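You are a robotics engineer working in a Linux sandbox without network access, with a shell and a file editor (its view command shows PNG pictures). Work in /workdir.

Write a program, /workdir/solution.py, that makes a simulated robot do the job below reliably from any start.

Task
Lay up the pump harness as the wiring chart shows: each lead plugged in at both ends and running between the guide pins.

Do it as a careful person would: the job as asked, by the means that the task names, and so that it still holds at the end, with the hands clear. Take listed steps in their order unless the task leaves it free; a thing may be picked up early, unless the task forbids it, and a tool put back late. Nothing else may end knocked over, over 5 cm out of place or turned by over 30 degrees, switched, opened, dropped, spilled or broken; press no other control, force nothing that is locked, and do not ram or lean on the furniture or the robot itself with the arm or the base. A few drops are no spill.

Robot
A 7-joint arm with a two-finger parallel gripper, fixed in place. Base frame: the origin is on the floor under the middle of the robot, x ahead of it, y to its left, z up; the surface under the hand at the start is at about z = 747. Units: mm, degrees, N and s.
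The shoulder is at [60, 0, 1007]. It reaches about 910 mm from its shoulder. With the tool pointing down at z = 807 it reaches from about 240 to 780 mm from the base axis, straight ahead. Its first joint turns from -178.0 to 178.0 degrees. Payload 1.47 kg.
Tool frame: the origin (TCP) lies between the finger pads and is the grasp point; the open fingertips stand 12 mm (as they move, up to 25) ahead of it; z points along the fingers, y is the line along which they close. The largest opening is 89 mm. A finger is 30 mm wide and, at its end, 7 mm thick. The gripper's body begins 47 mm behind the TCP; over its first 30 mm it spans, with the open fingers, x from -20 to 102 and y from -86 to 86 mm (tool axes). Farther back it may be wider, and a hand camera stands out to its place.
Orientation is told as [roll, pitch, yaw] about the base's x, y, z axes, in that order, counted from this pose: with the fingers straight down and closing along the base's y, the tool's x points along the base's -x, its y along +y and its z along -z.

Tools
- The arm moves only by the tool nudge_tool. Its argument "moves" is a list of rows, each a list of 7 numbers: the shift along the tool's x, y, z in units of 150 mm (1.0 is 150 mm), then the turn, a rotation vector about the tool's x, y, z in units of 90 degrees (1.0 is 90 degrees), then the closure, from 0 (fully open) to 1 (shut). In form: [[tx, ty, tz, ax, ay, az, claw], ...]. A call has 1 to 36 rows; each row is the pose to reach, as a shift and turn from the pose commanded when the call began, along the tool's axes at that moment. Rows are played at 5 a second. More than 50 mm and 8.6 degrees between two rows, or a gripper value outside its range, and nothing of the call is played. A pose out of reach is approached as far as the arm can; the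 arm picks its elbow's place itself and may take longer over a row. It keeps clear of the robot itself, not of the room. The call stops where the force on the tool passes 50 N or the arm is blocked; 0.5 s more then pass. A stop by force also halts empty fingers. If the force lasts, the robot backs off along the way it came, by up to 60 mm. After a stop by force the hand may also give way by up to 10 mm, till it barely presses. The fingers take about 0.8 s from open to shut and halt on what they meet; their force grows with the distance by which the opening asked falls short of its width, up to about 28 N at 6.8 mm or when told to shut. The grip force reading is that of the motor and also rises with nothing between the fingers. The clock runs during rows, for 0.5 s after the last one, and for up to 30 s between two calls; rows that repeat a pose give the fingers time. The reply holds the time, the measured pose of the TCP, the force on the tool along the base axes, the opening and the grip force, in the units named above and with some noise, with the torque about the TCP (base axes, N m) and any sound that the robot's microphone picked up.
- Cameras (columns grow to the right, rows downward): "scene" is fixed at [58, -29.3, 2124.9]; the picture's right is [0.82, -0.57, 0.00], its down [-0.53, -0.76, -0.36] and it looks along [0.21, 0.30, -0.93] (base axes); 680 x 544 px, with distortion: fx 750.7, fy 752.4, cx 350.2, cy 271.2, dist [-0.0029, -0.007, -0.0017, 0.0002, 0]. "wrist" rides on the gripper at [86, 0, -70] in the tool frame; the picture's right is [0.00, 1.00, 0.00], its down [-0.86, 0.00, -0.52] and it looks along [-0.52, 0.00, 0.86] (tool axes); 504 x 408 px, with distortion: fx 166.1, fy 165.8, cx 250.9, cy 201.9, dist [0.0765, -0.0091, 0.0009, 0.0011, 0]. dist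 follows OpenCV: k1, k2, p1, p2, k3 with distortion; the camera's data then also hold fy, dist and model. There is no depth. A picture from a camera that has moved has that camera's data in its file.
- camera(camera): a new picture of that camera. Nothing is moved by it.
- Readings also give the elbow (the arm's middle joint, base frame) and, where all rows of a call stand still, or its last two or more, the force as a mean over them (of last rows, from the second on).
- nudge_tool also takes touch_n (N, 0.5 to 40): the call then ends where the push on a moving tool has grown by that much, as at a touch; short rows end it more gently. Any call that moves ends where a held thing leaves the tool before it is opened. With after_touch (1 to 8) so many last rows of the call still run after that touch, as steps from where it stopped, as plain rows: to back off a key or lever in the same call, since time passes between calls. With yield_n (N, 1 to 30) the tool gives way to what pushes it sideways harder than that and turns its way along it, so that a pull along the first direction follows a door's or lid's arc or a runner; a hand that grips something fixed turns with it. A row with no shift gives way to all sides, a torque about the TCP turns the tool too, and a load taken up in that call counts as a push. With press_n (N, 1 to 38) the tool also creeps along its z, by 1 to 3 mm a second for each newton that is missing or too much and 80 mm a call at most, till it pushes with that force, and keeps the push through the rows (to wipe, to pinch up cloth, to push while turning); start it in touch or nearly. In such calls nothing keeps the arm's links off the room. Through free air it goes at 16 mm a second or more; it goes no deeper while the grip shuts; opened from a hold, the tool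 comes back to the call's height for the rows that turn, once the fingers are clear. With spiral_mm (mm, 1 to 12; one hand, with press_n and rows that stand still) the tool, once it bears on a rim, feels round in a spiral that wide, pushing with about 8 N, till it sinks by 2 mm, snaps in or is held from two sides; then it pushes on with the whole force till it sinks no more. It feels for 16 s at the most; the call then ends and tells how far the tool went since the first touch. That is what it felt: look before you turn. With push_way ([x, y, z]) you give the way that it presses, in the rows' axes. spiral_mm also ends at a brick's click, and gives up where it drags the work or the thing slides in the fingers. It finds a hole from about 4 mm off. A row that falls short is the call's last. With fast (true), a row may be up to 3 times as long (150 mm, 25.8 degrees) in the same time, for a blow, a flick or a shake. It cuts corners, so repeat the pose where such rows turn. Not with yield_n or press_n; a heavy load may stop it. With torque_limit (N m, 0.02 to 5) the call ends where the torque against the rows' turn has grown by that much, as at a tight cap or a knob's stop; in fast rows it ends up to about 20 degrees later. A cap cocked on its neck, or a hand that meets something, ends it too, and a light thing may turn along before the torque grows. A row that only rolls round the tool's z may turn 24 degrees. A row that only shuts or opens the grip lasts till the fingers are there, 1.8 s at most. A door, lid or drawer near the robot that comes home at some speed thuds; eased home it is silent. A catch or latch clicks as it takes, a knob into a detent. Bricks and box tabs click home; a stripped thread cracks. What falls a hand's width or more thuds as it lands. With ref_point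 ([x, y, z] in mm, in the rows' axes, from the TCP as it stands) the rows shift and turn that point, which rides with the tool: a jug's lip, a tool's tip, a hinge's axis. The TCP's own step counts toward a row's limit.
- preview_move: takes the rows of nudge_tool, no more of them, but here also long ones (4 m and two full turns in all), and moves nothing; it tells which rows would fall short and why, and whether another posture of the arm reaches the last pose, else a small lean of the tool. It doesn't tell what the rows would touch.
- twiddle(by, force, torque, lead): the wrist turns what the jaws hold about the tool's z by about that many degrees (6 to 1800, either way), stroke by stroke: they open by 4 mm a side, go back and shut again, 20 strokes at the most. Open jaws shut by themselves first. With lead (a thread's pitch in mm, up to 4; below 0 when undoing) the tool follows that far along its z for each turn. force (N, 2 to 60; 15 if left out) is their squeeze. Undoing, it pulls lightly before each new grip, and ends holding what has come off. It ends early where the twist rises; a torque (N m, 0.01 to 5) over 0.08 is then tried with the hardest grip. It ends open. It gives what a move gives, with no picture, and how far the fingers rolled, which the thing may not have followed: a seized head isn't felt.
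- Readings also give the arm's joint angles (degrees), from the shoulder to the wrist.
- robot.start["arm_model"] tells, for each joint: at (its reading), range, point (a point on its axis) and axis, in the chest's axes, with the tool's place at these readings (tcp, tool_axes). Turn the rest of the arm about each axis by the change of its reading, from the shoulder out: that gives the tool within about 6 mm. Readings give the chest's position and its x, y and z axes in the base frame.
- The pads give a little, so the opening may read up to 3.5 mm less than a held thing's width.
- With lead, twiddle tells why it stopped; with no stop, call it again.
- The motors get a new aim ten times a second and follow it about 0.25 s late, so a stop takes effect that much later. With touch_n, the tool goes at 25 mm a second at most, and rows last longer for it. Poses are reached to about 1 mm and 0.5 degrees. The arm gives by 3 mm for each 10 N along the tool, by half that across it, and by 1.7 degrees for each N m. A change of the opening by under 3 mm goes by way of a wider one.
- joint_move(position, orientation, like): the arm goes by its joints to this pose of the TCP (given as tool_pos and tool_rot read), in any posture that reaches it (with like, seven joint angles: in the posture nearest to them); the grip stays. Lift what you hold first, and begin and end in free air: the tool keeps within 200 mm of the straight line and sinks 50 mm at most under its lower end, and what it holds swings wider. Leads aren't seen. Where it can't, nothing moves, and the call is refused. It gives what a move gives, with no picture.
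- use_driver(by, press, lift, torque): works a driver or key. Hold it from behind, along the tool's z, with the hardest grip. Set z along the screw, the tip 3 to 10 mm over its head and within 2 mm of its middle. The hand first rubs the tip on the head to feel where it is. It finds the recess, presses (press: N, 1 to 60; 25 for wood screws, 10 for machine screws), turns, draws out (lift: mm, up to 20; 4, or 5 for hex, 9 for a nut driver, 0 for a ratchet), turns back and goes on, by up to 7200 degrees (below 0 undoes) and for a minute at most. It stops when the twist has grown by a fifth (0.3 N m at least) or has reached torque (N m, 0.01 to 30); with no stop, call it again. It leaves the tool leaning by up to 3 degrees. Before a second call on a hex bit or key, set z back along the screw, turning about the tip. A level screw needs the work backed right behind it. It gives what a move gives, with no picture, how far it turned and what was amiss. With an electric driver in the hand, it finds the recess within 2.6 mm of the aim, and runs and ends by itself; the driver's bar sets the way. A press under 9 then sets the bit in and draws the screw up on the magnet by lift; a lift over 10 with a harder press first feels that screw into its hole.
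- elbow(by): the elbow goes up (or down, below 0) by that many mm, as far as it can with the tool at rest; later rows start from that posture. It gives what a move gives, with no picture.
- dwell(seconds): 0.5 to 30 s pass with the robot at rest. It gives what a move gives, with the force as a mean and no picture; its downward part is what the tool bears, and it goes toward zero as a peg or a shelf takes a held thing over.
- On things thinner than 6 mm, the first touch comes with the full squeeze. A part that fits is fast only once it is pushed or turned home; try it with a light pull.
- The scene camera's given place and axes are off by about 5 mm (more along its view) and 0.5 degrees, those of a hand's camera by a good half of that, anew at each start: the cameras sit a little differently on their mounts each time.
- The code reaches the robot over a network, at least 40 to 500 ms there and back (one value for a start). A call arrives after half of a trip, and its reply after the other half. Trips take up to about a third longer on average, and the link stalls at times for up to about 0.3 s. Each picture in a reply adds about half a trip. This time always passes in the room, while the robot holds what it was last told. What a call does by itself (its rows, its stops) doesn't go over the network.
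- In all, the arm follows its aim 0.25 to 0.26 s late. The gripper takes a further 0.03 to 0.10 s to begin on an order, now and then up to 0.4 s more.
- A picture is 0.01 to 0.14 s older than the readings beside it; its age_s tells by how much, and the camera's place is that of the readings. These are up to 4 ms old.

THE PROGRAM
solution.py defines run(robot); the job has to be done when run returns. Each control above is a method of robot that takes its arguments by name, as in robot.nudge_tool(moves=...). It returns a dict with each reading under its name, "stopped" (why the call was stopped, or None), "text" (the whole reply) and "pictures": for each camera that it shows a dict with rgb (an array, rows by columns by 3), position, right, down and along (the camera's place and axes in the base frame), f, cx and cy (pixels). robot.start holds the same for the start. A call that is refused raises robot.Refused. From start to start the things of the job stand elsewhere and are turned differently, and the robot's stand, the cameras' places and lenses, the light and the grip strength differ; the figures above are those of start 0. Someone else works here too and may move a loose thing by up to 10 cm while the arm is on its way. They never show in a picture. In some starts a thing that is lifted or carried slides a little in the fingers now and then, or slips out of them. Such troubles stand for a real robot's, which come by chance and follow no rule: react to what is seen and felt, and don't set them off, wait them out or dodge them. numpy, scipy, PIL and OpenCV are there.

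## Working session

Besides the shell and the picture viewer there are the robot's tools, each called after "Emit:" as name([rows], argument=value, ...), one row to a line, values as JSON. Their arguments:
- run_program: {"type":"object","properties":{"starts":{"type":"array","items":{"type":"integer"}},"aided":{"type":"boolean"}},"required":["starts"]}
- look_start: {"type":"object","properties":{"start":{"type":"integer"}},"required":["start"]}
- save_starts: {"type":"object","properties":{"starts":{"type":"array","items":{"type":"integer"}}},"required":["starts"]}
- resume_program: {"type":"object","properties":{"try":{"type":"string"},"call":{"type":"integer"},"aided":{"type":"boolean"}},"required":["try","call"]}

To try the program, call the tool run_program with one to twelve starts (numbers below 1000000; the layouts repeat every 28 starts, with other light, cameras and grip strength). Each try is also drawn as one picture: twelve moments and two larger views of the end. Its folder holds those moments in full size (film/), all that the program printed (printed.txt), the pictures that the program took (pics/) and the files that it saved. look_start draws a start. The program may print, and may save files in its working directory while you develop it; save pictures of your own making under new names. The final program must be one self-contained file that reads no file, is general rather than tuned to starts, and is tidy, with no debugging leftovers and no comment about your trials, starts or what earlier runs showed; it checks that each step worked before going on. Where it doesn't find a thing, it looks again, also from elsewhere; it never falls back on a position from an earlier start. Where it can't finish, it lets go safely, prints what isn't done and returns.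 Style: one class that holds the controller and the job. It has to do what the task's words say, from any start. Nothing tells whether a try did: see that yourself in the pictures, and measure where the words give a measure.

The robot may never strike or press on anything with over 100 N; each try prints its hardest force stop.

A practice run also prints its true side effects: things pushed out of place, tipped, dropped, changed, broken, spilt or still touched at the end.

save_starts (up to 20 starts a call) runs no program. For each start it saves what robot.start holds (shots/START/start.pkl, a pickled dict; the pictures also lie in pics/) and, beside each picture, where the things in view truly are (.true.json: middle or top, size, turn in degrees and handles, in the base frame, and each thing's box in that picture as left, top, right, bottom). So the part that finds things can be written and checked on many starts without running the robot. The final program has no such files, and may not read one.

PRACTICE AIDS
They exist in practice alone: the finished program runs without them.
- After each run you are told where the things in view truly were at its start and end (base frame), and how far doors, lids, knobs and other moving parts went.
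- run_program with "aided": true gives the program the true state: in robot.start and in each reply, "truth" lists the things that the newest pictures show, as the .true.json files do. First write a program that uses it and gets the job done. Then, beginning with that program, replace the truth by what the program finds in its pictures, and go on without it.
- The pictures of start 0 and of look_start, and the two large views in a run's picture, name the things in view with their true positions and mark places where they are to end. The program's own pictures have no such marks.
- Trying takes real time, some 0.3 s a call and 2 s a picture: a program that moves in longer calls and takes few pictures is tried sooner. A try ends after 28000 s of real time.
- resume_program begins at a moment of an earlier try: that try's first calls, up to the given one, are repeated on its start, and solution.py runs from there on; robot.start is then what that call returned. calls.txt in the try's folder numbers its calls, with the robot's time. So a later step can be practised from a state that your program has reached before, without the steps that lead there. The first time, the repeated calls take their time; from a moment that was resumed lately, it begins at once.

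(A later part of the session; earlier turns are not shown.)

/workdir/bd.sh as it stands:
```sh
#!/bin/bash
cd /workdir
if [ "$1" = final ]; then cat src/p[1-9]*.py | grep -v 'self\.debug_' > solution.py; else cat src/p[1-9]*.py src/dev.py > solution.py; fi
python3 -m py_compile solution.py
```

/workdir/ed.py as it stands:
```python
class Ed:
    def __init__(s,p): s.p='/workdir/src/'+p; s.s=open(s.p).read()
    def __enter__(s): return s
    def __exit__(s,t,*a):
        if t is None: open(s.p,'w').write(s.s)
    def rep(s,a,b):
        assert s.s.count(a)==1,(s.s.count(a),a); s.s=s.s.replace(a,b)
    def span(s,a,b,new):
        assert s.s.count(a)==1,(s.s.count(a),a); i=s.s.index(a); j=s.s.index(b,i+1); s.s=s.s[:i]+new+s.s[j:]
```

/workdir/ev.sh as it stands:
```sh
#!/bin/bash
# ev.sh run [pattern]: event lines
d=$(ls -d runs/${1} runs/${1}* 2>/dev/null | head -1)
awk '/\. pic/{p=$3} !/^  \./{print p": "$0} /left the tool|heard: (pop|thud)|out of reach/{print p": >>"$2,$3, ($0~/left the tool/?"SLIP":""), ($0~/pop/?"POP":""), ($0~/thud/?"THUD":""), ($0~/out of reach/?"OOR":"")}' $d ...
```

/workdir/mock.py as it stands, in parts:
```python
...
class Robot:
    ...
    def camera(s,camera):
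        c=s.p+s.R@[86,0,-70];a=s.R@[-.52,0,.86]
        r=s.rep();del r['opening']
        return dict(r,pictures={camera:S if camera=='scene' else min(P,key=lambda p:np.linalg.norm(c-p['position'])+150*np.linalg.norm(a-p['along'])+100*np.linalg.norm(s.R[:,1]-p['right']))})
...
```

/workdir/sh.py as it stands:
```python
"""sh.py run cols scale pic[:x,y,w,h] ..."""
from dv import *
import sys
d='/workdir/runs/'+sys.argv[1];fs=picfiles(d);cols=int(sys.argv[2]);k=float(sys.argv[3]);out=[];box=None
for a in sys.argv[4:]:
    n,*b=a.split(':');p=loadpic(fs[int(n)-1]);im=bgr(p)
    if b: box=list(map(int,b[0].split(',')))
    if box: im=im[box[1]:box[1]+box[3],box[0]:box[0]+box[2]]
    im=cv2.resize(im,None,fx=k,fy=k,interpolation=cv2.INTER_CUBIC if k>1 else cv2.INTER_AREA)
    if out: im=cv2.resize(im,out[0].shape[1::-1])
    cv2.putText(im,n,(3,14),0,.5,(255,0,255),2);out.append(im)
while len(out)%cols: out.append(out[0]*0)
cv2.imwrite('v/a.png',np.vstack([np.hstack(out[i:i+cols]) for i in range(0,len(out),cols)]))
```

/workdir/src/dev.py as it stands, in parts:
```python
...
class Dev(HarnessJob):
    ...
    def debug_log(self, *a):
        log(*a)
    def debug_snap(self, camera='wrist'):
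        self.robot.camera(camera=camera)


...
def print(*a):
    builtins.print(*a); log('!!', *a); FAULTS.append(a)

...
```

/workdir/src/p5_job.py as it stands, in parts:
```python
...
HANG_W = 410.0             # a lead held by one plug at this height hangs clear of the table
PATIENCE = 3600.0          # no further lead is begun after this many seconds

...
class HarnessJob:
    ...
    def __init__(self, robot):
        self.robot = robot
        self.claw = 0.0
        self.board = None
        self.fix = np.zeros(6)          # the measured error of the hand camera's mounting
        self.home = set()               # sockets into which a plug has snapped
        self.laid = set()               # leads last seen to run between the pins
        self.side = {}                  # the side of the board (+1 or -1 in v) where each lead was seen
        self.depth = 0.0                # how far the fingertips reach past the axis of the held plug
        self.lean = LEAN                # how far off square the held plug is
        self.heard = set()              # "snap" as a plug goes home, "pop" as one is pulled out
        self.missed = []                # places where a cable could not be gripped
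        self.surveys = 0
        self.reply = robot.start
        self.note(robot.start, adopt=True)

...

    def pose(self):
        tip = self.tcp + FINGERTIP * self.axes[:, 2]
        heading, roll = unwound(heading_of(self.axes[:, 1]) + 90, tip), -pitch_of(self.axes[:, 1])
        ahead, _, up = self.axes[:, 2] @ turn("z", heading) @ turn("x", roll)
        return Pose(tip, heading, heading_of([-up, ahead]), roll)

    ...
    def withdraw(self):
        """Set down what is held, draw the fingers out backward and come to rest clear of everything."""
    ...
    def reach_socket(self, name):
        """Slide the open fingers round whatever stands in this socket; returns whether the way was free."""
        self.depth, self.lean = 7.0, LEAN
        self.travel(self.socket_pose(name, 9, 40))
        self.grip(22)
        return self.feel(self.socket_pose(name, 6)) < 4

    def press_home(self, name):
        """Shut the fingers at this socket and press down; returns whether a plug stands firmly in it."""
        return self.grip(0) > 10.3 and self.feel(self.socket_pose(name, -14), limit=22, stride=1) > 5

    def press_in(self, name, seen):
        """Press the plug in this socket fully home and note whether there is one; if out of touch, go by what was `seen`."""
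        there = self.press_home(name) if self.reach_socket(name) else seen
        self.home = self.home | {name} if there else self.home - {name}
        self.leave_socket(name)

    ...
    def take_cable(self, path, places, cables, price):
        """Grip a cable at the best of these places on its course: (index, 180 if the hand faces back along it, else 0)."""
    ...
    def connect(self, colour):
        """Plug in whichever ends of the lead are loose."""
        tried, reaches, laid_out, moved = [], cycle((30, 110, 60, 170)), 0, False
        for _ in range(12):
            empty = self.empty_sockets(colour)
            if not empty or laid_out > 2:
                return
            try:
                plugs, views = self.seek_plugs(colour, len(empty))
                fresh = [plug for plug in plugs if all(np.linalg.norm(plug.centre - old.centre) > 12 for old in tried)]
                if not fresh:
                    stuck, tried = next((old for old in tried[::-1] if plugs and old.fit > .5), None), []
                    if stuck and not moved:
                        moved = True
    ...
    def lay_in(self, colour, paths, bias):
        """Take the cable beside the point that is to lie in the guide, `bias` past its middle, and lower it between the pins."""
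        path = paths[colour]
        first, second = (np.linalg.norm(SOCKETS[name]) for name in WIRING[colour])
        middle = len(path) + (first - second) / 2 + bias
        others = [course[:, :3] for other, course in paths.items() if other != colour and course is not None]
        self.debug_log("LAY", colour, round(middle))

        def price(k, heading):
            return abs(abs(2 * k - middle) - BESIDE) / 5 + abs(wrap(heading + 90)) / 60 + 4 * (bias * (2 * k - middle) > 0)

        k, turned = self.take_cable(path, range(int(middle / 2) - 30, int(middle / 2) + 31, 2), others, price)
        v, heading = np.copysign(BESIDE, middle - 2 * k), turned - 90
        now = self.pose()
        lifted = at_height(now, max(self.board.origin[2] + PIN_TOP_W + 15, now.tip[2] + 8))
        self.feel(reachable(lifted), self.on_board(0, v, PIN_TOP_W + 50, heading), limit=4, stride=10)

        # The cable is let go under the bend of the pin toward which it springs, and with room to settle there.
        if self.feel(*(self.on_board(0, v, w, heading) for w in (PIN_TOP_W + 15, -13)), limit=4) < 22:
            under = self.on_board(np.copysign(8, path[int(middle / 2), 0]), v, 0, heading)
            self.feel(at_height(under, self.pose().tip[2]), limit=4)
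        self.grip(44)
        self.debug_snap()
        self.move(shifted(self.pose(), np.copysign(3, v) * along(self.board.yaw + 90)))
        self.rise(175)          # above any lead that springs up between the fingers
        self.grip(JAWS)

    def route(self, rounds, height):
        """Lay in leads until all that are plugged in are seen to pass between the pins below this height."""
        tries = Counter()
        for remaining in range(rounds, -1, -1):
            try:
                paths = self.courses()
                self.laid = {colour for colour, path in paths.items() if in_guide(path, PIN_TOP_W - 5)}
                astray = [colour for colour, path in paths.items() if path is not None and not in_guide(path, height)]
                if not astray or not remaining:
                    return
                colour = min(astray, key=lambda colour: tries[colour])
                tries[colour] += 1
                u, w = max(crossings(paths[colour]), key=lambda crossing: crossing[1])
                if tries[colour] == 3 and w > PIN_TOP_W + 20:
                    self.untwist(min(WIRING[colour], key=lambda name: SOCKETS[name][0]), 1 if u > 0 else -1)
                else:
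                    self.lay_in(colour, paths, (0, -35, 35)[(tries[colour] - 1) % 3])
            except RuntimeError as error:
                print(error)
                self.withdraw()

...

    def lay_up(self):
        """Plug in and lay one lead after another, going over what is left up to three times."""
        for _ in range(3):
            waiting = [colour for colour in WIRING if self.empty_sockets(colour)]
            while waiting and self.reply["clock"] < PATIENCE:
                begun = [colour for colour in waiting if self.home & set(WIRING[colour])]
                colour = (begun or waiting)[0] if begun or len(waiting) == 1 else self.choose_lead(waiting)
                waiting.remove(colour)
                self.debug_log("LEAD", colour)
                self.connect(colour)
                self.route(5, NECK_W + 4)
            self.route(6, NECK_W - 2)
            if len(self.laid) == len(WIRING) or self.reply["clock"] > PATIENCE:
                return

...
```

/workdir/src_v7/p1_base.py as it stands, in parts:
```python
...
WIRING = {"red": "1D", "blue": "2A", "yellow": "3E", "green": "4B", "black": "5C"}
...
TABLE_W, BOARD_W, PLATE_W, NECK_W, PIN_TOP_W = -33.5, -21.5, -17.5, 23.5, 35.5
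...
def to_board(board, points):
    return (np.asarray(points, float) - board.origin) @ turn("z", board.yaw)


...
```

```bash
cd /workdir; cp -r src src_v8; cat > /tmp/e.py <<'EOF'
from ed import Ed
with Ed('p5_job.py') as e:
    e.rep('''        self.laid = set()  ''', '''        self.tugged = set()             # sockets whose lead was handled since the plug was last pressed
        self.laid = set()  ''')
    e.rep('''        there = self.press_home(name) if self.reach_socket(name) else seen
''', '''        self.tugged.discard(name)
        there = self.press_home(name) if self.reach_socket(name) else seen
        self.debug_log("PRESSED", name, there, self.reply["opening"], to_board(self.board, self.pose().tip).round(1))
''')
    e.rep('''        k, turned = self.take_cable(path, range(int(middle / 2) - 30, int(middle / 2) + 31, 2), others, price)
''', '''        self.tugged |= set(WIRING[colour])
        k, turned = self.take_cable(path, range(int(middle / 2) - 30, int(middle / 2) + 31, 2), others, price)
''')
    e.rep('''    def lay_up(self):
''', '''    def finish(self):
        """Settle the leads in the guide, press home the plugs that this may have eased out, and look again."""
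        for rounds, height in ((6, NECK_W - 2), (3, NECK_W + 4), (0, NECK_W + 4)):
            self.route(rounds, height)
            if not self.tugged & self.home:
                return
            for name in sorted(self.tugged & self.home):
                try:
                    self.press_in(name, seen=True)
                except RuntimeError as error:
                    print(error)
                    self.withdraw()

    def lay_up(self):
''')
    e.rep("            self.route(6, NECK_W - 2)\n", "            self.finish()\n")
with Ed('dev.py') as e:
    e.rep("        self.robot.camera(camera=camera)\n", "        pass\n")
EOF
PYTHONPATH=. python3 /tmp/e.py && ./bd.sh && timeout 300 python3 mock.py 024_start4 | tail -3
```

```text
not done: the green lead is not plugged into 4 and B
1 of 5 leads are plugged in and run between the guide pins
time 2826.3000000000065
```

Emit:
run_program(starts=[168,156,150,141], aided=true)

```text
start 168: the program ran to its end; ended at 1765 s after 863 calls; force stops 0; side effects: none; picture: runs/042_start168/film.png
truly, at the start (base frame, mm): red harness lead middle [216.0, 678.0, 744.0]; red harness plug middle [152.0, 562.0, 746.0], turned -22.0 degrees; red harness plug middle [193.0, 545.0, 746.0], turned -18.0 degrees; blue harness lead middle [626.0, 202.0, 743.0]; blue harness plug middle [512.0, 140.0, 746.0], turned -44.0 degrees; blue harness plug middle [542.0, 94.0, 746.0], turned -50.0 degrees; yellow harness lead middle [652.0, 186.0, 745.0]; yellow harness plug middle [611.0, 72.0, 746.0], turned 0.0 degrees; yellow harness plug middle [650.0, 42.0, 746.0], turned -11.0 degrees; green harness lead middle [133.0, 611.0, 743.0]; green harness plug middle [18.0, 543.0, 746.0], turned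 -50.0 degrees; green harness plug middle [46.0, 509.0, 746.0], turned -50.0 degrees; black harness lead middle [231.0, 453.0, 743.0]; black harness plug middle [122.0, 375.0, 746.0], turned -45.0 degrees; black harness plug middle [153.0, 344.0, 746.0], turned -45.0 degrees
truly, at the end (base frame, mm): red harness lead middle [420.0, 351.0, 824.0]; red harness plug middle [365.0, 485.0, 785.0], turned -175.0 degrees; red harness plug middle [476.0, 213.0, 785.0], turned 39.0 degrees; blue harness lead middle [442.0, 366.0, 813.0]; blue harness plug middle [338.0, 459.0, 785.0], turned -130.0 degrees; blue harness plug middle [556.0, 294.0, 785.0], turned 83.0 degrees; yellow harness lead middle [403.0, 327.0, 817.0]; yellow harness plug middle [311.0, 431.0, 785.0], turned -128.0 degrees; yellow harness plug middle [448.0, 187.0, 785.0], turned 80.0 degrees; green harness lead middle [409.0, 349.0, 821.0]; green harness plug middle [284.0, 405.0, 785.0], turned -84.0 degrees; green harness plug middle [529.0, 267.0, 785.0], turned 40.0 degrees; black harness lead middle [406.0, 327.0, 815.0]; black harness plug middle [258.0, 377.0, 785.0], turned -174.0 degrees; black harness plug middle [502.0, 240.0, 785.0], turned 40.0 degrees
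no stretch of the cable shows well enough to grip
5 of 5 leads are plugged in and run between the guide pins

start 156: the program ran to its end; ended at 3002 s after 1789 calls; force stops 0; side effects: none; picture: runs/042_start156/film.png
truly, at the start (base frame, mm): red harness lead middle [361.0, 401.0, 743.0]; red harness plug middle [242.0, 342.0, 746.0], turned -55.0 degrees; red harness plug middle [266.0, 306.0, 746.0], turned -55.0 degrees; blue harness lead middle [520.0, -227.0, 743.0]; blue harness plug middle [386.0, -245.0, 746.0], turned -66.0 degrees; blue harness plug middle [404.0, -286.0, 746.0], turned -66.0 degrees; yellow harness lead middle [523.0, -373.0, 743.0]; yellow harness plug middle [389.0, -366.0, 746.0], turned -83.0 degrees; yellow harness plug middle [394.0, -410.0, 746.0], turned -83.0 degrees; green harness lead middle [471.0, 426.0, 744.0]; green harness plug middle [348.0, 475.0, 747.0], turned -102.0 degrees; green harness plug middle [343.0, 453.0, 746.0], turned -111.0 degrees; black harness lead middle [360.0, 67.0, 762.0]; black harness plug middle [257.0, 140.0, 746.0], turned -116.0 degrees; black harness plug middle [238.0, 101.0, 746.0], turned -116.0 degrees
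truly, at the end (base frame, mm): red harness lead middle [420.0, 52.0, 809.0]; red harness plug middle [499.0, 190.0, 746.0], turned 65.0 degrees; red harness plug middle [387.0, -135.0, 785.0], turned 131.0 degrees; blue harness lead middle [481.0, 0.0, 796.0]; blue harness plug middle [463.0, 135.0, 785.0], turned -171.0 degrees; blue harness plug middle [501.0, -135.0, 785.0], turned 40.0 degrees; yellow harness lead middle [475.0, 56.0, 781.0]; yellow harness plug middle [425.0, 136.0, 786.0], turned -174.0 degrees; yellow harness plug middle [380.0, -71.0, 760.0], turned 9.0 degrees; green harness lead middle [429.0, 34.0, 791.0]; green harness plug middle [481.0, -120.0, 785.0], turned 27.0 degrees; green harness plug middle [387.0, 135.0, 785.0], turned 95.0 degrees; black harness lead middle [427.0, 23.0, 801.0]; black harness plug middle [349.0, 135.0, 785.0], turned 161.0 degrees; black harness plug middle [425.0, -135.0, 785.0], turned -4.0 degrees; wiring chart middle [726.0, 106.0, 873.0], turned -101.0 degrees
the fingers did not close on the cable alone
red: the fingers met something beside the plug
red: the fingers met something beside the plug
red: the plug lies too awkwardly to grip
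red: the plug lies too awkwardly to grip
red: the plug lies too awkwardly to grip
red: the plug lies too awkwardly to grip
red: the arm was stopped (stopped in row 4: the held thing left the tool; the commanded pose is now the measured one)
red: the arm was stopped (stopped in row 3: the held thing left the tool; the commanded pose is now the measured one)
red: the fingers did not close on the plug alone
red: the plug lies too awkwardly to grip
ABORT

start 150: the program ran to its end; ended at 2270 s after 1041 calls; force stops 0; side effects: none; picture: runs/042_start150/film.png
truly, at the start (base frame, mm): red harness lead middle [505.0, 344.0, 744.0]; red harness plug middle [367.0, 345.0, 746.0], turned -81.0 degrees; red harness plug middle [385.0, 288.0, 746.0], turned -82.0 degrees; blue harness lead middle [512.0, -293.0, 743.0]; blue harness plug middle [404.0, -215.0, 746.0], turned -116.0 degrees; blue harness plug middle [384.0, -254.0, 746.0], turned -116.0 degrees; yellow harness lead middle [524.0, -354.0, 743.0]; yellow harness plug middle [396.0, -313.0, 746.0], turned -67.0 degrees; yellow harness plug middle [413.0, -354.0, 746.0], turned -67.0 degrees; green harness lead middle [452.0, 366.0, 743.0]; green harness plug middle [351.0, 454.0, 746.0], turned -119.0 degrees; green harness plug middle [328.0, 416.0, 746.0], turned -123.0 degrees; black harness lead middle [366.0, 205.0, 743.0]; black harness plug middle [248.0, 204.0, 746.0], turned -104.0 degrees; black harness plug middle [237.0, 162.0, 746.0], turned -104.0 degrees
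truly, at the end (base frame, mm): red harness lead middle [437.0, 29.0, 803.0]; red harness plug middle [501.0, 135.0, 785.0], turned -122.0 degrees; red harness plug middle [387.0, -135.0, 785.0], turned -5.0 degrees; blue harness lead middle [446.0, -13.0, 802.0]; blue harness plug middle [463.0, 135.0, 785.0], turned -175.0 degrees; blue harness plug middle [501.0, -135.0, 785.0], turned 41.0 degrees; yellow harness lead middle [405.0, -10.0, 818.0]; yellow harness plug middle [425.0, 135.0, 785.0], turned -173.0 degrees; yellow harness plug middle [349.0, -135.0, 785.0], turned -91.0 degrees; green harness lead middle [432.0, -10.0, 801.0]; green harness plug middle [387.0, 135.0, 785.0], turned 50.0 degrees; green harness plug middle [463.0, -135.0, 785.0], turned 129.0 degrees; black harness lead middle [405.0, 5.0, 805.0]; black harness plug middle [349.0, 135.0, 785.0], turned 161.0 degrees; black harness plug middle [425.0, -135.0, 785.0], turned -5.0 degrees; wiring chart middle [718.0, -8.0, 873.0], turned -93.0 degrees
green: the fingers met something beside the plug
green: the fingers did not close on the plug alone
5 of 5 leads are plugged in and run between the guide pins

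start 141: the program ran to its end; ended at 1891 s after 1058 calls; force stops 0; side effects: none; picture: runs/042_start141/film.png
truly, at the start (base frame, mm): red harness lead middle [113.0, 715.0, 744.0]; red harness plug middle [26.0, 611.0, 746.0], turned -38.0 degrees; red harness plug middle [50.0, 601.0, 746.0], turned -38.0 degrees; blue harness lead middle [447.0, 324.0, 752.0]; blue harness plug middle [329.0, 264.0, 746.0], turned -41.0 degrees; blue harness plug middle [363.0, 235.0, 746.0], turned -41.0 degrees; yellow harness lead middle [523.0, 237.0, 743.0]; yellow harness plug middle [413.0, 161.0, 746.0], turned -46.0 degrees; yellow harness plug middle [444.0, 130.0, 746.0], turned -46.0 degrees; green harness lead middle [64.0, 703.0, 744.0]; green harness plug middle [-59.0, 668.0, 746.0], turned -59.0 degrees; green harness plug middle [-48.0, 622.0, 746.0], turned -58.0 degrees; black harness lead middle [176.0, 607.0, 743.0]; black harness plug middle [89.0, 537.0, 746.0], turned -73.0 degrees; black harness plug middle [102.0, 495.0, 746.0], turned -73.0 degrees; wiring chart middle [490.0, 775.0, 873.0], turned -42.0 degrees
truly, at the end (base frame, mm): red harness lead middle [336.0, 486.0, 817.0]; red harness plug middle [405.0, 355.0, 785.0], turned 173.0 degrees; red harness plug middle [294.0, 627.0, 785.0], turned 33.0 degrees; blue harness lead middle [367.0, 510.0, 808.0]; blue harness plug middle [267.0, 600.0, 785.0], turned -105.0 degrees; blue harness plug middle [485.0, 436.0, 785.0], turned 39.0 degrees; yellow harness lead middle [329.0, 465.0, 817.0]; yellow harness plug middle [240.0, 573.0, 785.0], turned -112.0 degrees; yellow harness plug middle [378.0, 328.0, 785.0], turned 129.0 degrees; green harness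 lead middle [338.0, 494.0, 825.0]; green harness plug middle [214.0, 546.0, 785.0], turned -67.0 degrees; black harness lead middle [307.0, 448.0, 797.0]; black harness plug middle [187.0, 519.0, 785.0], turned 80.0 degrees; black harness plug middle [431.0, 382.0, 785.0], turned 38.0 degrees
red: the fingers met something beside the plug
red: the fingers met something beside the plug
red: the fingers met something beside the plug
red: the fingers met something beside the plug
5 of 5 leads are plugged in and run between the guide pins
```

```bash
cd /workdir; for r in runs/042_*; do echo == $r; ./ev.sh ${r#runs/} 'LEAD|!!|TEASE|LAY |STROKE|POP|SLIP|THUD' | cut -c1-60 | tr '\n' ';'; echo; grep -E '^SEAT|^PRESSED|^PATHS' $r/log.txt | tail -14 | cut -c1-190; grep -n -E 'stopped' $r/log.txt | grep -v 'changed by as much' | cut -c1-330 | head -5; done
```

```text
== runs/042_start141
15: LEAD blue;34: LAY blue 218;47: LEAD black;75: LAY black 239;82: LAY black 203;89: LAY black 272;96: LAY black 237;103: LAY black 203;116: LEAD yellow;135: LAY yellow 214;145: LEAD red;151: !! red: the fingers met something beside the plug;157: !! red: the fingers met something beside the plug;167: TEASE 25 0;173: !! red: the fingers met something beside the plug;179: !! red: the fingers met something beside the plug;189: TEASE 30 0;211: LAY red 235;218: LEAD green;237: LAY green 228;258: !! 5 of 5 leads are plugged in and run between the guid;
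PATHS red:466 x[[9, -9]] u0 | blu:450 x[[9, -14]] u4 | yel:452 x[[-2, -8]] u0 | gre:454 x[[9, 2]] u0 | bla:458 x[[6, -10]] u0
SEAT 1:0.0 2:0.0 3:0.0 4:0.0 5:0.0 A:0.0 B:0.0 C:2.0 D:0.0 E:0.0
PRESSED 1 True 12.6 [ 79.9 129.2  23. ]
PRESSED 2 True 11.9 [ 41.4 129.   23.9]
PRESSED 3 True 12.2 [  2.6 128.8  23.9]
PRESSED 4 True 12.1 [-35.9 129.1  25.2]
PRESSED 5 True 12.6 [-74.5 129.2  22.6]
PRESSED A True 12.2 [  76.5 -127.2   22.9]
PRESSED B True 11.8 [  38.4 -126.8   23.2]
PRESSED C True 11.9 [   0.2 -129.    22.9]
PRESSED D True 11.7 [ -37.4 -127.2   22.6]
PRESSED E True 12.0 [ -75.9 -128.5   23.9]
PATHS red:476 x[[7, -17]] u0 | blu:454 x[[9, -14]] u4 | yel:454 x[[-1, -8]] u0 | gre:456 x[[9, 2]] u0 | bla:458 x[[8, -10]] u0
SEAT 1:0.0 2:0.0 3:0.0 4:0.0 5:0.0 A:0.0 B:0.0 C:0.0 D:0.0 E:0.0
82:  . 73 138s nudge 3 {'press_n': 20} P: [245.3, 605.4, 794.8];F: [-1.0, -0.5, 1.0];mean force: [-2.19, -1.31, 8.38];op: 12.1;elbow: [11.8, 293.1, 1004.6];the tool went since the first touch: [-0.9, 0.6, -7.7];heard: snap;stopped in row 3: it sank and bears again, or is held from two sides; the commanded pose is now the measure
116:  . 104 197s nudge 3 {'press_n': 20} P: [496.6, 421.0, 792.4];F: [0.4, -1.2, 1.7];mean force: [-0.56, 0.39, 7.71];op: 12.3;elbow: [354.8, 39.0, 1039.9];the tool went since the first touch: [0.5, -1.2, -7.3];heard: snap;stopped in row 3: it sank and bears again, or is held from two sides; the commanded pose is now the measure
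247:  . 217 395s nudge 3 {'press_n': 20} P: [445.3, 365.3, 794.3];F: [0.0, 0.3, 1.3];mean force: [-0.75, -1.69, 8.83];op: 12.1;elbow: [324.3, 92.5, 1108.5];the tool went since the first touch: [0.9, -0.6, -7.5];heard: snap;stopped in row 3: it sank and bears again, or is held from two sides; the commanded pose is now the measure
287:  . 253 451s nudge 3 {'press_n': 20} P: [170.1, 527.7, 793.8];F: [1.1, -0.2, 0.7];mean force: [-1.02, -0.74, 6.61];op: 12.7;elbow: [-7.7, 288.3, 1026.0];the tool went since the first touch: [-0.4, 0.4, -7.2];heard: snap;stopped in row 3: it sank and bears again, or is held from two sides; the commanded pose is now the measur
536:  . 472 862s nudge 3 {'press_n': 20} P: [221.1, 580.3, 790.4];F: [-0.2, 0.5, 0.6];mean force: [-1.22, -1.3, 8.04];op: 12.1;elbow: [21.7, 294.6, 992.2];the tool went since the first touch: [-0.2, 0.7, -7.0];heard: snap;stopped in row 3: it sank and bears again, or is held from two sides; the commanded pose is now the measured
== runs/042_start150
13: LEAD black;35: LAY black 239;48: LEAD blue;67: LAY blue 217;74: LAY blue 181;87: LEAD red;99: >>411 903s SLIP ;112: LAY red 189;119: LAY black 238;132: LEAD green;138: !! green: the fingers met something beside the plug;144: !! green: the fingers did not close on the plug alone;154: TEASE 25 0;176: LAY green 226;183: LEAD yellow;202: LAY blue 218;209: LAY yellow 216;230: !! 5 of 5 leads are plugged in and run between the guid;
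PATHS red:394 x[[-4, 0]] u0 | blu:422 x[[9, -14]] u4 | yel:452 x[[5, 14]] u0 | gre:452 x[[-8, 14]] u0 | bla:458 x[[9, 4]] u0
SEAT 1:0.0 2:0.0 3:0.0 4:0.0 5:0.0 A:0.0 B:0.0 C:0.0 D:0.0 E:0.0
PRESSED 1 True 12.1 [ 76.3 128.2  23. ]
PRESSED 2 True 12.1 [ 38.6 126.5  22. ]
PRESSED 3 True 12.1 [  0.5 129.4  24.9]
PRESSED 4 True 11.9 [-37.7 128.1  20.9]
PRESSED 5 True 12.5 [-75.5 126.6  21.2]
PRESSED A True 12.1 [  76.8 -127.6   23.6]
PRESSED B True 11.9 [  39.  -125.6   23.4]
PRESSED C True 11.9 [   0.6 -128.4   24.1]
PRESSED D True 12.1 [ -37.2 -128.5   24.2]
PRESSED E True 12.2 [ -75.1 -127.3   23.2]
PATHS red:404 x[[0, 22]] u2 | blu:410 x[[3, -8]] u10 | yel:452 x[[5, 14]] u0 | gre:454 x[[-6, 14]] u0 | bla:458 x[[8, 1]] u0
SEAT 1:0.0 2:0.0 3:0.0 4:0.0 5:0.0 A:0.0 B:0.0 E:0.0
83:  . 74 172s nudge 3 {'press_n': 20} P: [423.6, -155.6, 793.2];F: [0.0, 0.4, -0.4];mean force: [-0.4, -0.51, 7.72];op: 11.8;elbow: [220.5, -207.1, 1146.5];the tool went since the first touch: [0.6, 0.6, -6.1];heard: snap;stopped in row 3: it sank and bears again, or is held from two sides; the commanded pose is now the measure
124:  . 111 246s nudge 3 {'press_n': 20} P: [347.1, 154.4, 790.2];F: [1.1, 0.6, 1.5];mean force: [0.11, 0.84, 7.17];op: 12.7;elbow: [253.1, 177.4, 1148.1];the tool went since the first touch: [0.2, 0.6, -7.6];heard: snap;stopped in row 3: it sank and bears again, or is held from two sides; the commanded pose is now the measured 
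240:  . 213 464s nudge 3 {'press_n': 20} P: [460.8, 157.3, 792.4];F: [1.5, -0.4, 0.6];mean force: [-1.3, 1.49, 8.08];op: 11.9;elbow: [262.1, 188.4, 1111.3];the tool went since the first touch: [0.0, 1.2, -7.4];heard: snap;stopped in row 3: it sank and bears again, or is held from two sides; the commanded pose is now the measured
274:  . 244 531s nudge 3 {'press_n': 20} P: [499.9, -153.0, 791.5];F: [-0.7, 0.6, 1.0];mean force: [-1.05, -0.35, 7.91];op: 12.1;elbow: [266.1, -199.7, 1095.0];the tool went since the first touch: [0.4, -1.0, -6.6];heard: snap;stopped in row 3: it sank and bears again, or is held from two sides; the commanded pose is now the mea
429:  . 381 841s nudge 3 {'press_n': 20} P: [384.5, -157.4, 792.6];F: [-0.3, -0.1, 2.5];mean force: [0.49, -0.81, 7.56];op: 11.9;elbow: [230.5, -202.4, 1146.5];the tool went since the first touch: [-0.3, -1.2, -7.8];heard: snap;stopped in row 3: it sank and bears again, or is held from two sides; the commanded pose is now the me
== runs/042_start156
13: LEAD black;32: LAY black 237;45: LEAD blue;64: LAY blue 217;77: LEAD yellow;96: LAY yellow 215;106: LEAD green;125: LAY green 226;125: !! the fingers did not close on the cable alone;132: LAY green 193;139: LEAD red;145: !! red: the fingers met something beside the plug;151: !! red: the fingers met something beside the plug;161: TEASE 25 0;179: !! red: the plug lies too awkwardly to grip;195: TEASE 30 0;196: >>780 1396s POP ;207: !! red: the plug lies too awkwardly to grip;223: TEASE 110 0;229: !! red: the plug lies too awkwardly to grip;239: TEASE 60 0;245: !! red: the plug lies too awkwardly to grip;255: TEASE 170 0;269: LEAD red;315: TEASE 30 36.0;361: TEASE 110 38.0;388: >>1408 2406s SLIP ;388: !! red: the arm was stopped (stopped in row 4: the held;388: >>red: the SLIP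 ;394: >>1431 2443s SLIP POP ;394: !! red: the arm was stopped (stopped in row 3: the held;394: >>red: the SLIP ;440: TEASE 25 0;461: !! red: the fingers did not close on the plug alone;486: TEASE 60 0;498: !! red: the plug lies too awkwardly to grip;
PRESSED 3 True 11.9 [  0.8 128.3  23.3]
PRESSED E True 12.1 [ -75.8 -127.5   23. ]
PRESSED 4 True 11.7 [-37.7 130.2  19.9]
PRESSED B True 11.9 [  38.5 -127.3   21.7]
PRESSED 5 True 12.7 [-75.2 127.2  22.8]
PRESSED C True 12.2 [   0.6 -127.3   22.4]
PATHS blu:452 x[[12, -16]] u6 | yel:452 x[[8, -6]] u0 | gre:438 x[[9, 12]] u0 | bla:460 x[[9, -13]] u0
SEAT 2:1.0 3:1.0 4:3.0 5:0.0 A:0.0 C:1.0 D:0.0 E:0.0
PRESSED B False 0.3 [  38.7 -128.    23.5]
PATHS blu:450 x[[12, -13]] u8 | yel:450 x[[7, -4]] u0 | bla:462 x[[8, -11]] u0
SEAT 2:0.0 3:1.0 4:0.0 5:0.0 A:0.0 C:0.0 D:0.0 E:0.0
PRESSED D True 11.8 [ -37.6 -127.7   22.9]
PRESSED 2 True 12.2 [ 38.8 128.3  22.1]
PRESSED A True 12.2 [  76.9 -126.3   24.1]
79:  . 70 138s nudge 3 {'press_n': 20} P: [424.4, -153.5, 796.1];F: [0.2, -0.4, 0.4];mean force: [-1.35, -0.63, 8.08];op: 12.2;elbow: [192.9, -228.7, 1140.3];the tool went since the first touch: [1.3, 0.1, -5.9];heard: snap;stopped in row 3: it sank and bears again, or is held from two sides; the commanded pose is now the measur
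113:  . 101 192s nudge 3 {'press_n': 20} P: [347.0, 153.8, 791.1];F: [0.2, -0.2, -0.3];mean force: [0.1, 0.04, 7.29];op: 13.1;elbow: [256.2, 176.8, 1147.2];the tool went since the first touch: [-0.2, 1.0, -7.2];heard: snap;stopped in row 3: it sank and bears again, or is held from two sides; the commanded pose is now the measure
232:  . 206 387s nudge 3 {'press_n': 20} P: [461.4, 156.8, 792.8];F: [-0.3, -0.4, 1.3];mean force: [-1.4, 0.28, 8.2];op: 12.1;elbow: [276.2, 178.1, 1107.3];the tool went since the first touch: [0.3, 1.1, -7.5];heard: snap;stopped in row 3: it sank and bears again, or is held from two sides; the commanded pose is now the measured
266:  . 237 441s nudge 3 {'press_n': 20} P: [499.5, -153.7, 791.9];F: [0.3, -0.5, 0.0];mean force: [-1.66, -0.88, 7.76];op: 12.0;elbow: [265.4, -197.2, 1094.4];the tool went since the first touch: [-1.6, -1.8, -8.9];heard: snap;stopped in row 3: it sank and bears again, or is held from two sides; the commanded pose is now the me
389:  . 346 650s nudge 3 {'press_n': 20} P: [423.4, 154.1, 791.2];F: [-0.3, 0.8, 1.0];mean force: [-0.83, -0.56, 7.34];op: 11.9;elbow: [234.3, 205.0, 1133.2];the tool went since the first touch: [0.3, 0.7, -7.7];heard: snap;stopped in row 3: it sank and bears again, or is held from two sides; the commanded pose is now the measur
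== runs/042_start168
13: LEAD black;41: LAY black 238;48: LAY black 186;61: LEAD yellow;80: LAY yellow 215;93: LEAD blue;112: LAY blue 218;119: LAY black 307;119: !! no stretch of the cable shows well enough to grip;129: LEAD red;148: LAY red 235;155: LEAD green;174: LAY green 227;195: !! 5 of 5 leads are plugged in and run between the guid;
PATHS red:456 x[[8, -2]] u0 | blu:450 x[[8, -10]] u2 | yel:462 x[[1, -14]] u0 | gre:454 x[[1, -3]] u0 | bla:452 x[[2, -2]] u30
SEAT 1:0.0 2:0.0 3:0.0 4:0.0 5:1.0 A:0.0 B:0.0 C:0.0 D:0.0 E:1.0
PRESSED 1 True 12.1 [ 77.5 127.7  24.2]
PRESSED 2 True 12.0 [ 39.2 127.7  23.3]
PRESSED 3 True 12.2 [  1.1 128.4  23.5]
PRESSED 4 True 11.7 [-36.9 128.3  23.5]
PRESSED 5 True 12.0 [-74.6 128.5  23.2]
PRESSED A True 12.0 [  77.7 -127.3   23.1]
PRESSED B True 12.3 [  39.2 -127.7   23.7]
PRESSED C True 12.2 [   1.4 -127.    23.2]
PRESSED D True 12.0 [ -36.8 -128.4   23.7]
PRESSED E True 12.2 [ -74.7 -127.8   24.3]
PATHS red:456 x[[9, -4]] u0 | blu:450 x[[6, -9]] u4 | yel:456 x[[-3, -9]] u6 | gre:456 x[[1, -3]] u0 | bla:456 x[[-2, -13]] u18
SEAT 1:0.0 2:0.0 3:0.0 4:0.0 5:0.0 A:0.0 B:0.0 C:0.0 D:0.0 E:0.0
94:  . 81 164s nudge 3 {'press_n': 20} P: [515.6, 223.9, 792.2];F: [-1.2, 1.4, 2.1];mean force: [-0.04, -1.0, 8.18];op: 11.7;elbow: [351.1, 5.8, 1071.9];the tool went since the first touch: [0.8, -0.4, -7.4];heard: snap;stopped in row 3: it sank and bears again, or is held from two sides; the commanded pose is now the measured o
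135:  . 118 231s nudge 3 {'press_n': 20} P: [242.2, 389.9, 792.5];F: [-0.6, 0.7, 1.9];mean force: [-1.16, 0.21, 7.87];op: 12.0;elbow: [37.1, 274.8, 1119.9];the tool went since the first touch: [-0.9, 0.7, -7.0];heard: snap;stopped in row 3: it sank and bears again, or is held from two sides; the commanded pose is now the measure
286:  . 251 506s nudge 3 {'press_n': 20} P: [294.7, 444.2, 790.5];F: [-0.2, -0.6, 0.4];mean force: [-0.26, 0.71, 7.92];op: 12.2;elbow: [105.9, 284.0, 1081.3];the tool went since the first touch: [-0.3, 0.3, -7.2];heard: snap;stopped in row 3: it sank and bears again, or is held from two sides; the commanded pose is now the measu
320:  . 282 572s nudge 3 {'press_n': 20} P: [458.9, 173.5, 793.4];F: [0.8, 0.8, 1.4];mean force: [-1.31, 1.29, 7.51];op: 12.6;elbow: [323.0, -44.6, 1138.3];the tool went since the first touch: [-0.7, 1.1, -5.9];heard: snap;stopped in row 3: it sank and bears again, or is held from two sides; the commanded pose is now the measure
434:  . 382 777s nudge 3 {'press_n': 20} P: [321.0, 472.0, 791.8];F: [0.8, 0.6, 2.1];mean force: [-1.11, -0.28, 7.84];op: 11.8;elbow: [89.2, 291.8, 1045.9];the tool went since the first touch: [-0.9, 0.7, -6.9];heard: snap;stopped in row 3: it sank and bears again, or is held from two sides; the commanded pose is now the measure
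```

```bash
cd /workdir; ./ev.sh 042_start156 | awk -F: '$1>=161 && $1<=262' | grep -v -E 'PRESS|SEAT|PATHS' | cut -c1-110 | head -40; python3 sh.py 042_start156 3 1.1 176 179 195 207 229 245
```

```text
161: TEASE 25 0
161: GRASP 258 26 [-62.7 201.8 -13.5 0.8] h -56 t 10 r 0.0 cost 2.2
164: PLUG red fit 0.85 at [-115 215 -23] h -55 p 18
167: PLUG red fit 0.98 at [-146 191 -23] h -23 p 18
167: DEPTH 7 7.0 0.0 5
167: SPOT [ 63 273 -28]
176: PLUG red fit 0.58 at [-18 21 -11] h 65 p 16
179: PLUG red fit 0.57 at [-19 22 -7] h 68 p 24
179: !! red: the plug lies too awkwardly to grip
188: PLUG red fit 0.63 at [-18 22 -5] h 65 p 26
188: SPOT [ 56 246 -28]
195: TEASE 30 0
195: GRASP 460 26 [-0 60.7 13.7 0.7] h 66 t 23 r 0.0 cost 17.5
196: >>780 1396s POP 
204: PLUG red fit 0.87 at [-13 14 -1] h 53 p 44
207: PLUG red fit 0.74 at [-13 15 -1] h 47 p 39
207: !! red: the plug lies too awkwardly to grip
210: PLUG red fit 0.49 at [-11 16 -3] h 62 p 21
213: PLUG red fit 0.49 at [-11 16 -3] h 62 p 21
216: PLUG red fit 0.88 at [-13 14 -1] h 49 p 44
216: SPOT [ 56 246 -28]
223: TEASE 110 0
223: GRASP 454 106 [ 7.8 94.1 61.6 0.8] h 342 t -5 r 0.0 cost 5.5
226: PLUG red fit 0.98 at [ 50 171 -13] h -19 p 0
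229: PLUG red fit 0.96 at [ 50 171 -12] h -19 p 1
229: !! red: the plug lies too awkwardly to grip
232: PLUG red fit 0.99 at [ 50 171 -12] h -19 p 1
232: SPOT [ 56 246 -28]
239: TEASE 60 0
239: GRASP 452 66 [112.9 136 21.1 0.9] h -79 t 25 r 0.0 cost 6.4
242: PLUG red fit 0.96 at [ 24 195 -23] h -28 p 19
245: PLUG red fit 0.98 at [ 24 195 -24] h -28 p 17
245: !! red: the plug lies too awkwardly to grip
248: PLUG red fit 0.97 at [ 24 195 -23] h -26 p 20
248: SPOT [ 56 246 -28]
255: TEASE 170 0
255: GRASP 454 186 [-20 86.7 63.2 0.8] h 33 t -6 r 0.0 cost 3.0
```

View /workdir/v/a.png

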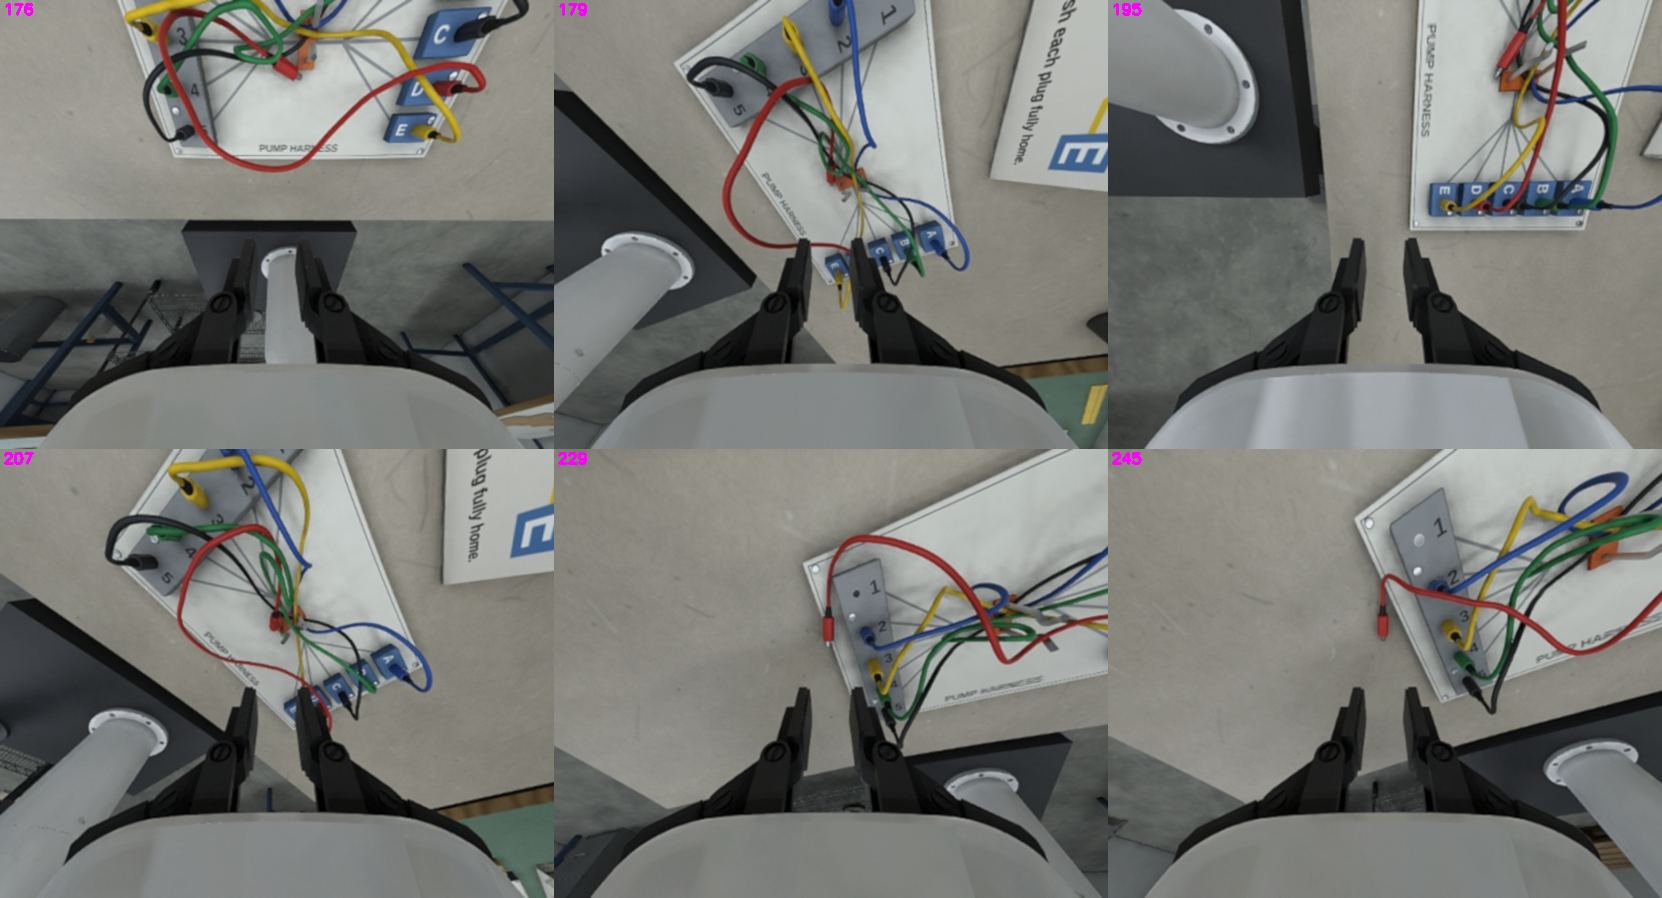

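```bash
cd /workdir; cat > /tmp/e.py <<'EOF'
from ed import Ed
with Ed('p5_job.py') as e:
    e.rep("PATIENCE = 3600.0          # no further lead is begun after this many seconds", "PATIENCE = 3000.0          # no further attempt is begun after this many seconds")
    e.rep('''    def pose(self):
''', '''    def out_of_time(self):
        return self.reply["clock"] > PATIENCE

    def pose(self):
''')
    e.rep("            if not empty or laid_out > 2:", "            if not empty or laid_out > 2 or self.out_of_time():")
    e.rep("                if not astray or not remaining:", "                if not astray or not remaining or self.out_of_time():")
    e.rep('while waiting and self.reply["clock"] < PATIENCE:', 'while waiting and not self.out_of_time():')
    e.rep('or self.reply["clock"] > PATIENCE:\n                return', 'or self.out_of_time():\n                return')
EOF
PYTHONPATH=. python3 /tmp/e.py && ./bd.sh && timeout 200 python3 mock.py 024_start4 | tail -2; ./bd.sh final; cp solution.py final_v2.py; diff final_v1.py final_v2.py; grep -c debug solution.py
```

```text
1 of 5 leads are plugged in and run between the guide pins
time 2826.3000000000065
559c559
< PATIENCE = 3600.0          # no further lead is begun after this many seconds
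---
> PATIENCE = 3000.0          # no further attempt is begun after this many seconds
698a699
>         self.tugged = set()             # sockets whose lead was handled since the plug was last pressed
719a721,723
>     def out_of_time(self):
>         return self.reply["clock"] > PATIENCE
> 
1050a1055
>         self.tugged.discard(name)
1191c1196
<             if not empty or laid_out > 2:
---
>             if not empty or laid_out > 2 or self.out_of_time():
1252a1258
>         self.tugged |= set(WIRING[colour])
1276c1282
<                 if not astray or not remaining:
---
>                 if not astray or not remaining or self.out_of_time():
1290a1297,1309
>     def finish(self):
>         """Settle the leads in the guide, press home the plugs that this may have eased out, and look again."""
>         for rounds, height in ((6, NECK_W - 2), (3, NECK_W + 4), (0, NECK_W + 4)):
>             self.route(rounds, height)
>             if not self.tugged & self.home:
>                 return
>             for name in sorted(self.tugged & self.home):
>                 try:
>                     self.press_in(name, seen=True)
>                 except RuntimeError as error:
>                     print(error)
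>                     self.withdraw()
> 
1295c1314
<             while waiting and self.reply["clock"] < PATIENCE:
---
>             while waiting and not self.out_of_time():
1301,1302c1320,1321
<             self.route(6, NECK_W - 2)
<             if len(self.laid) == len(WIRING) or self.reply["clock"] > PATIENCE:
---
>             self.finish()
>             if len(self.laid) == len(WIRING) or self.out_of_time():
0
```

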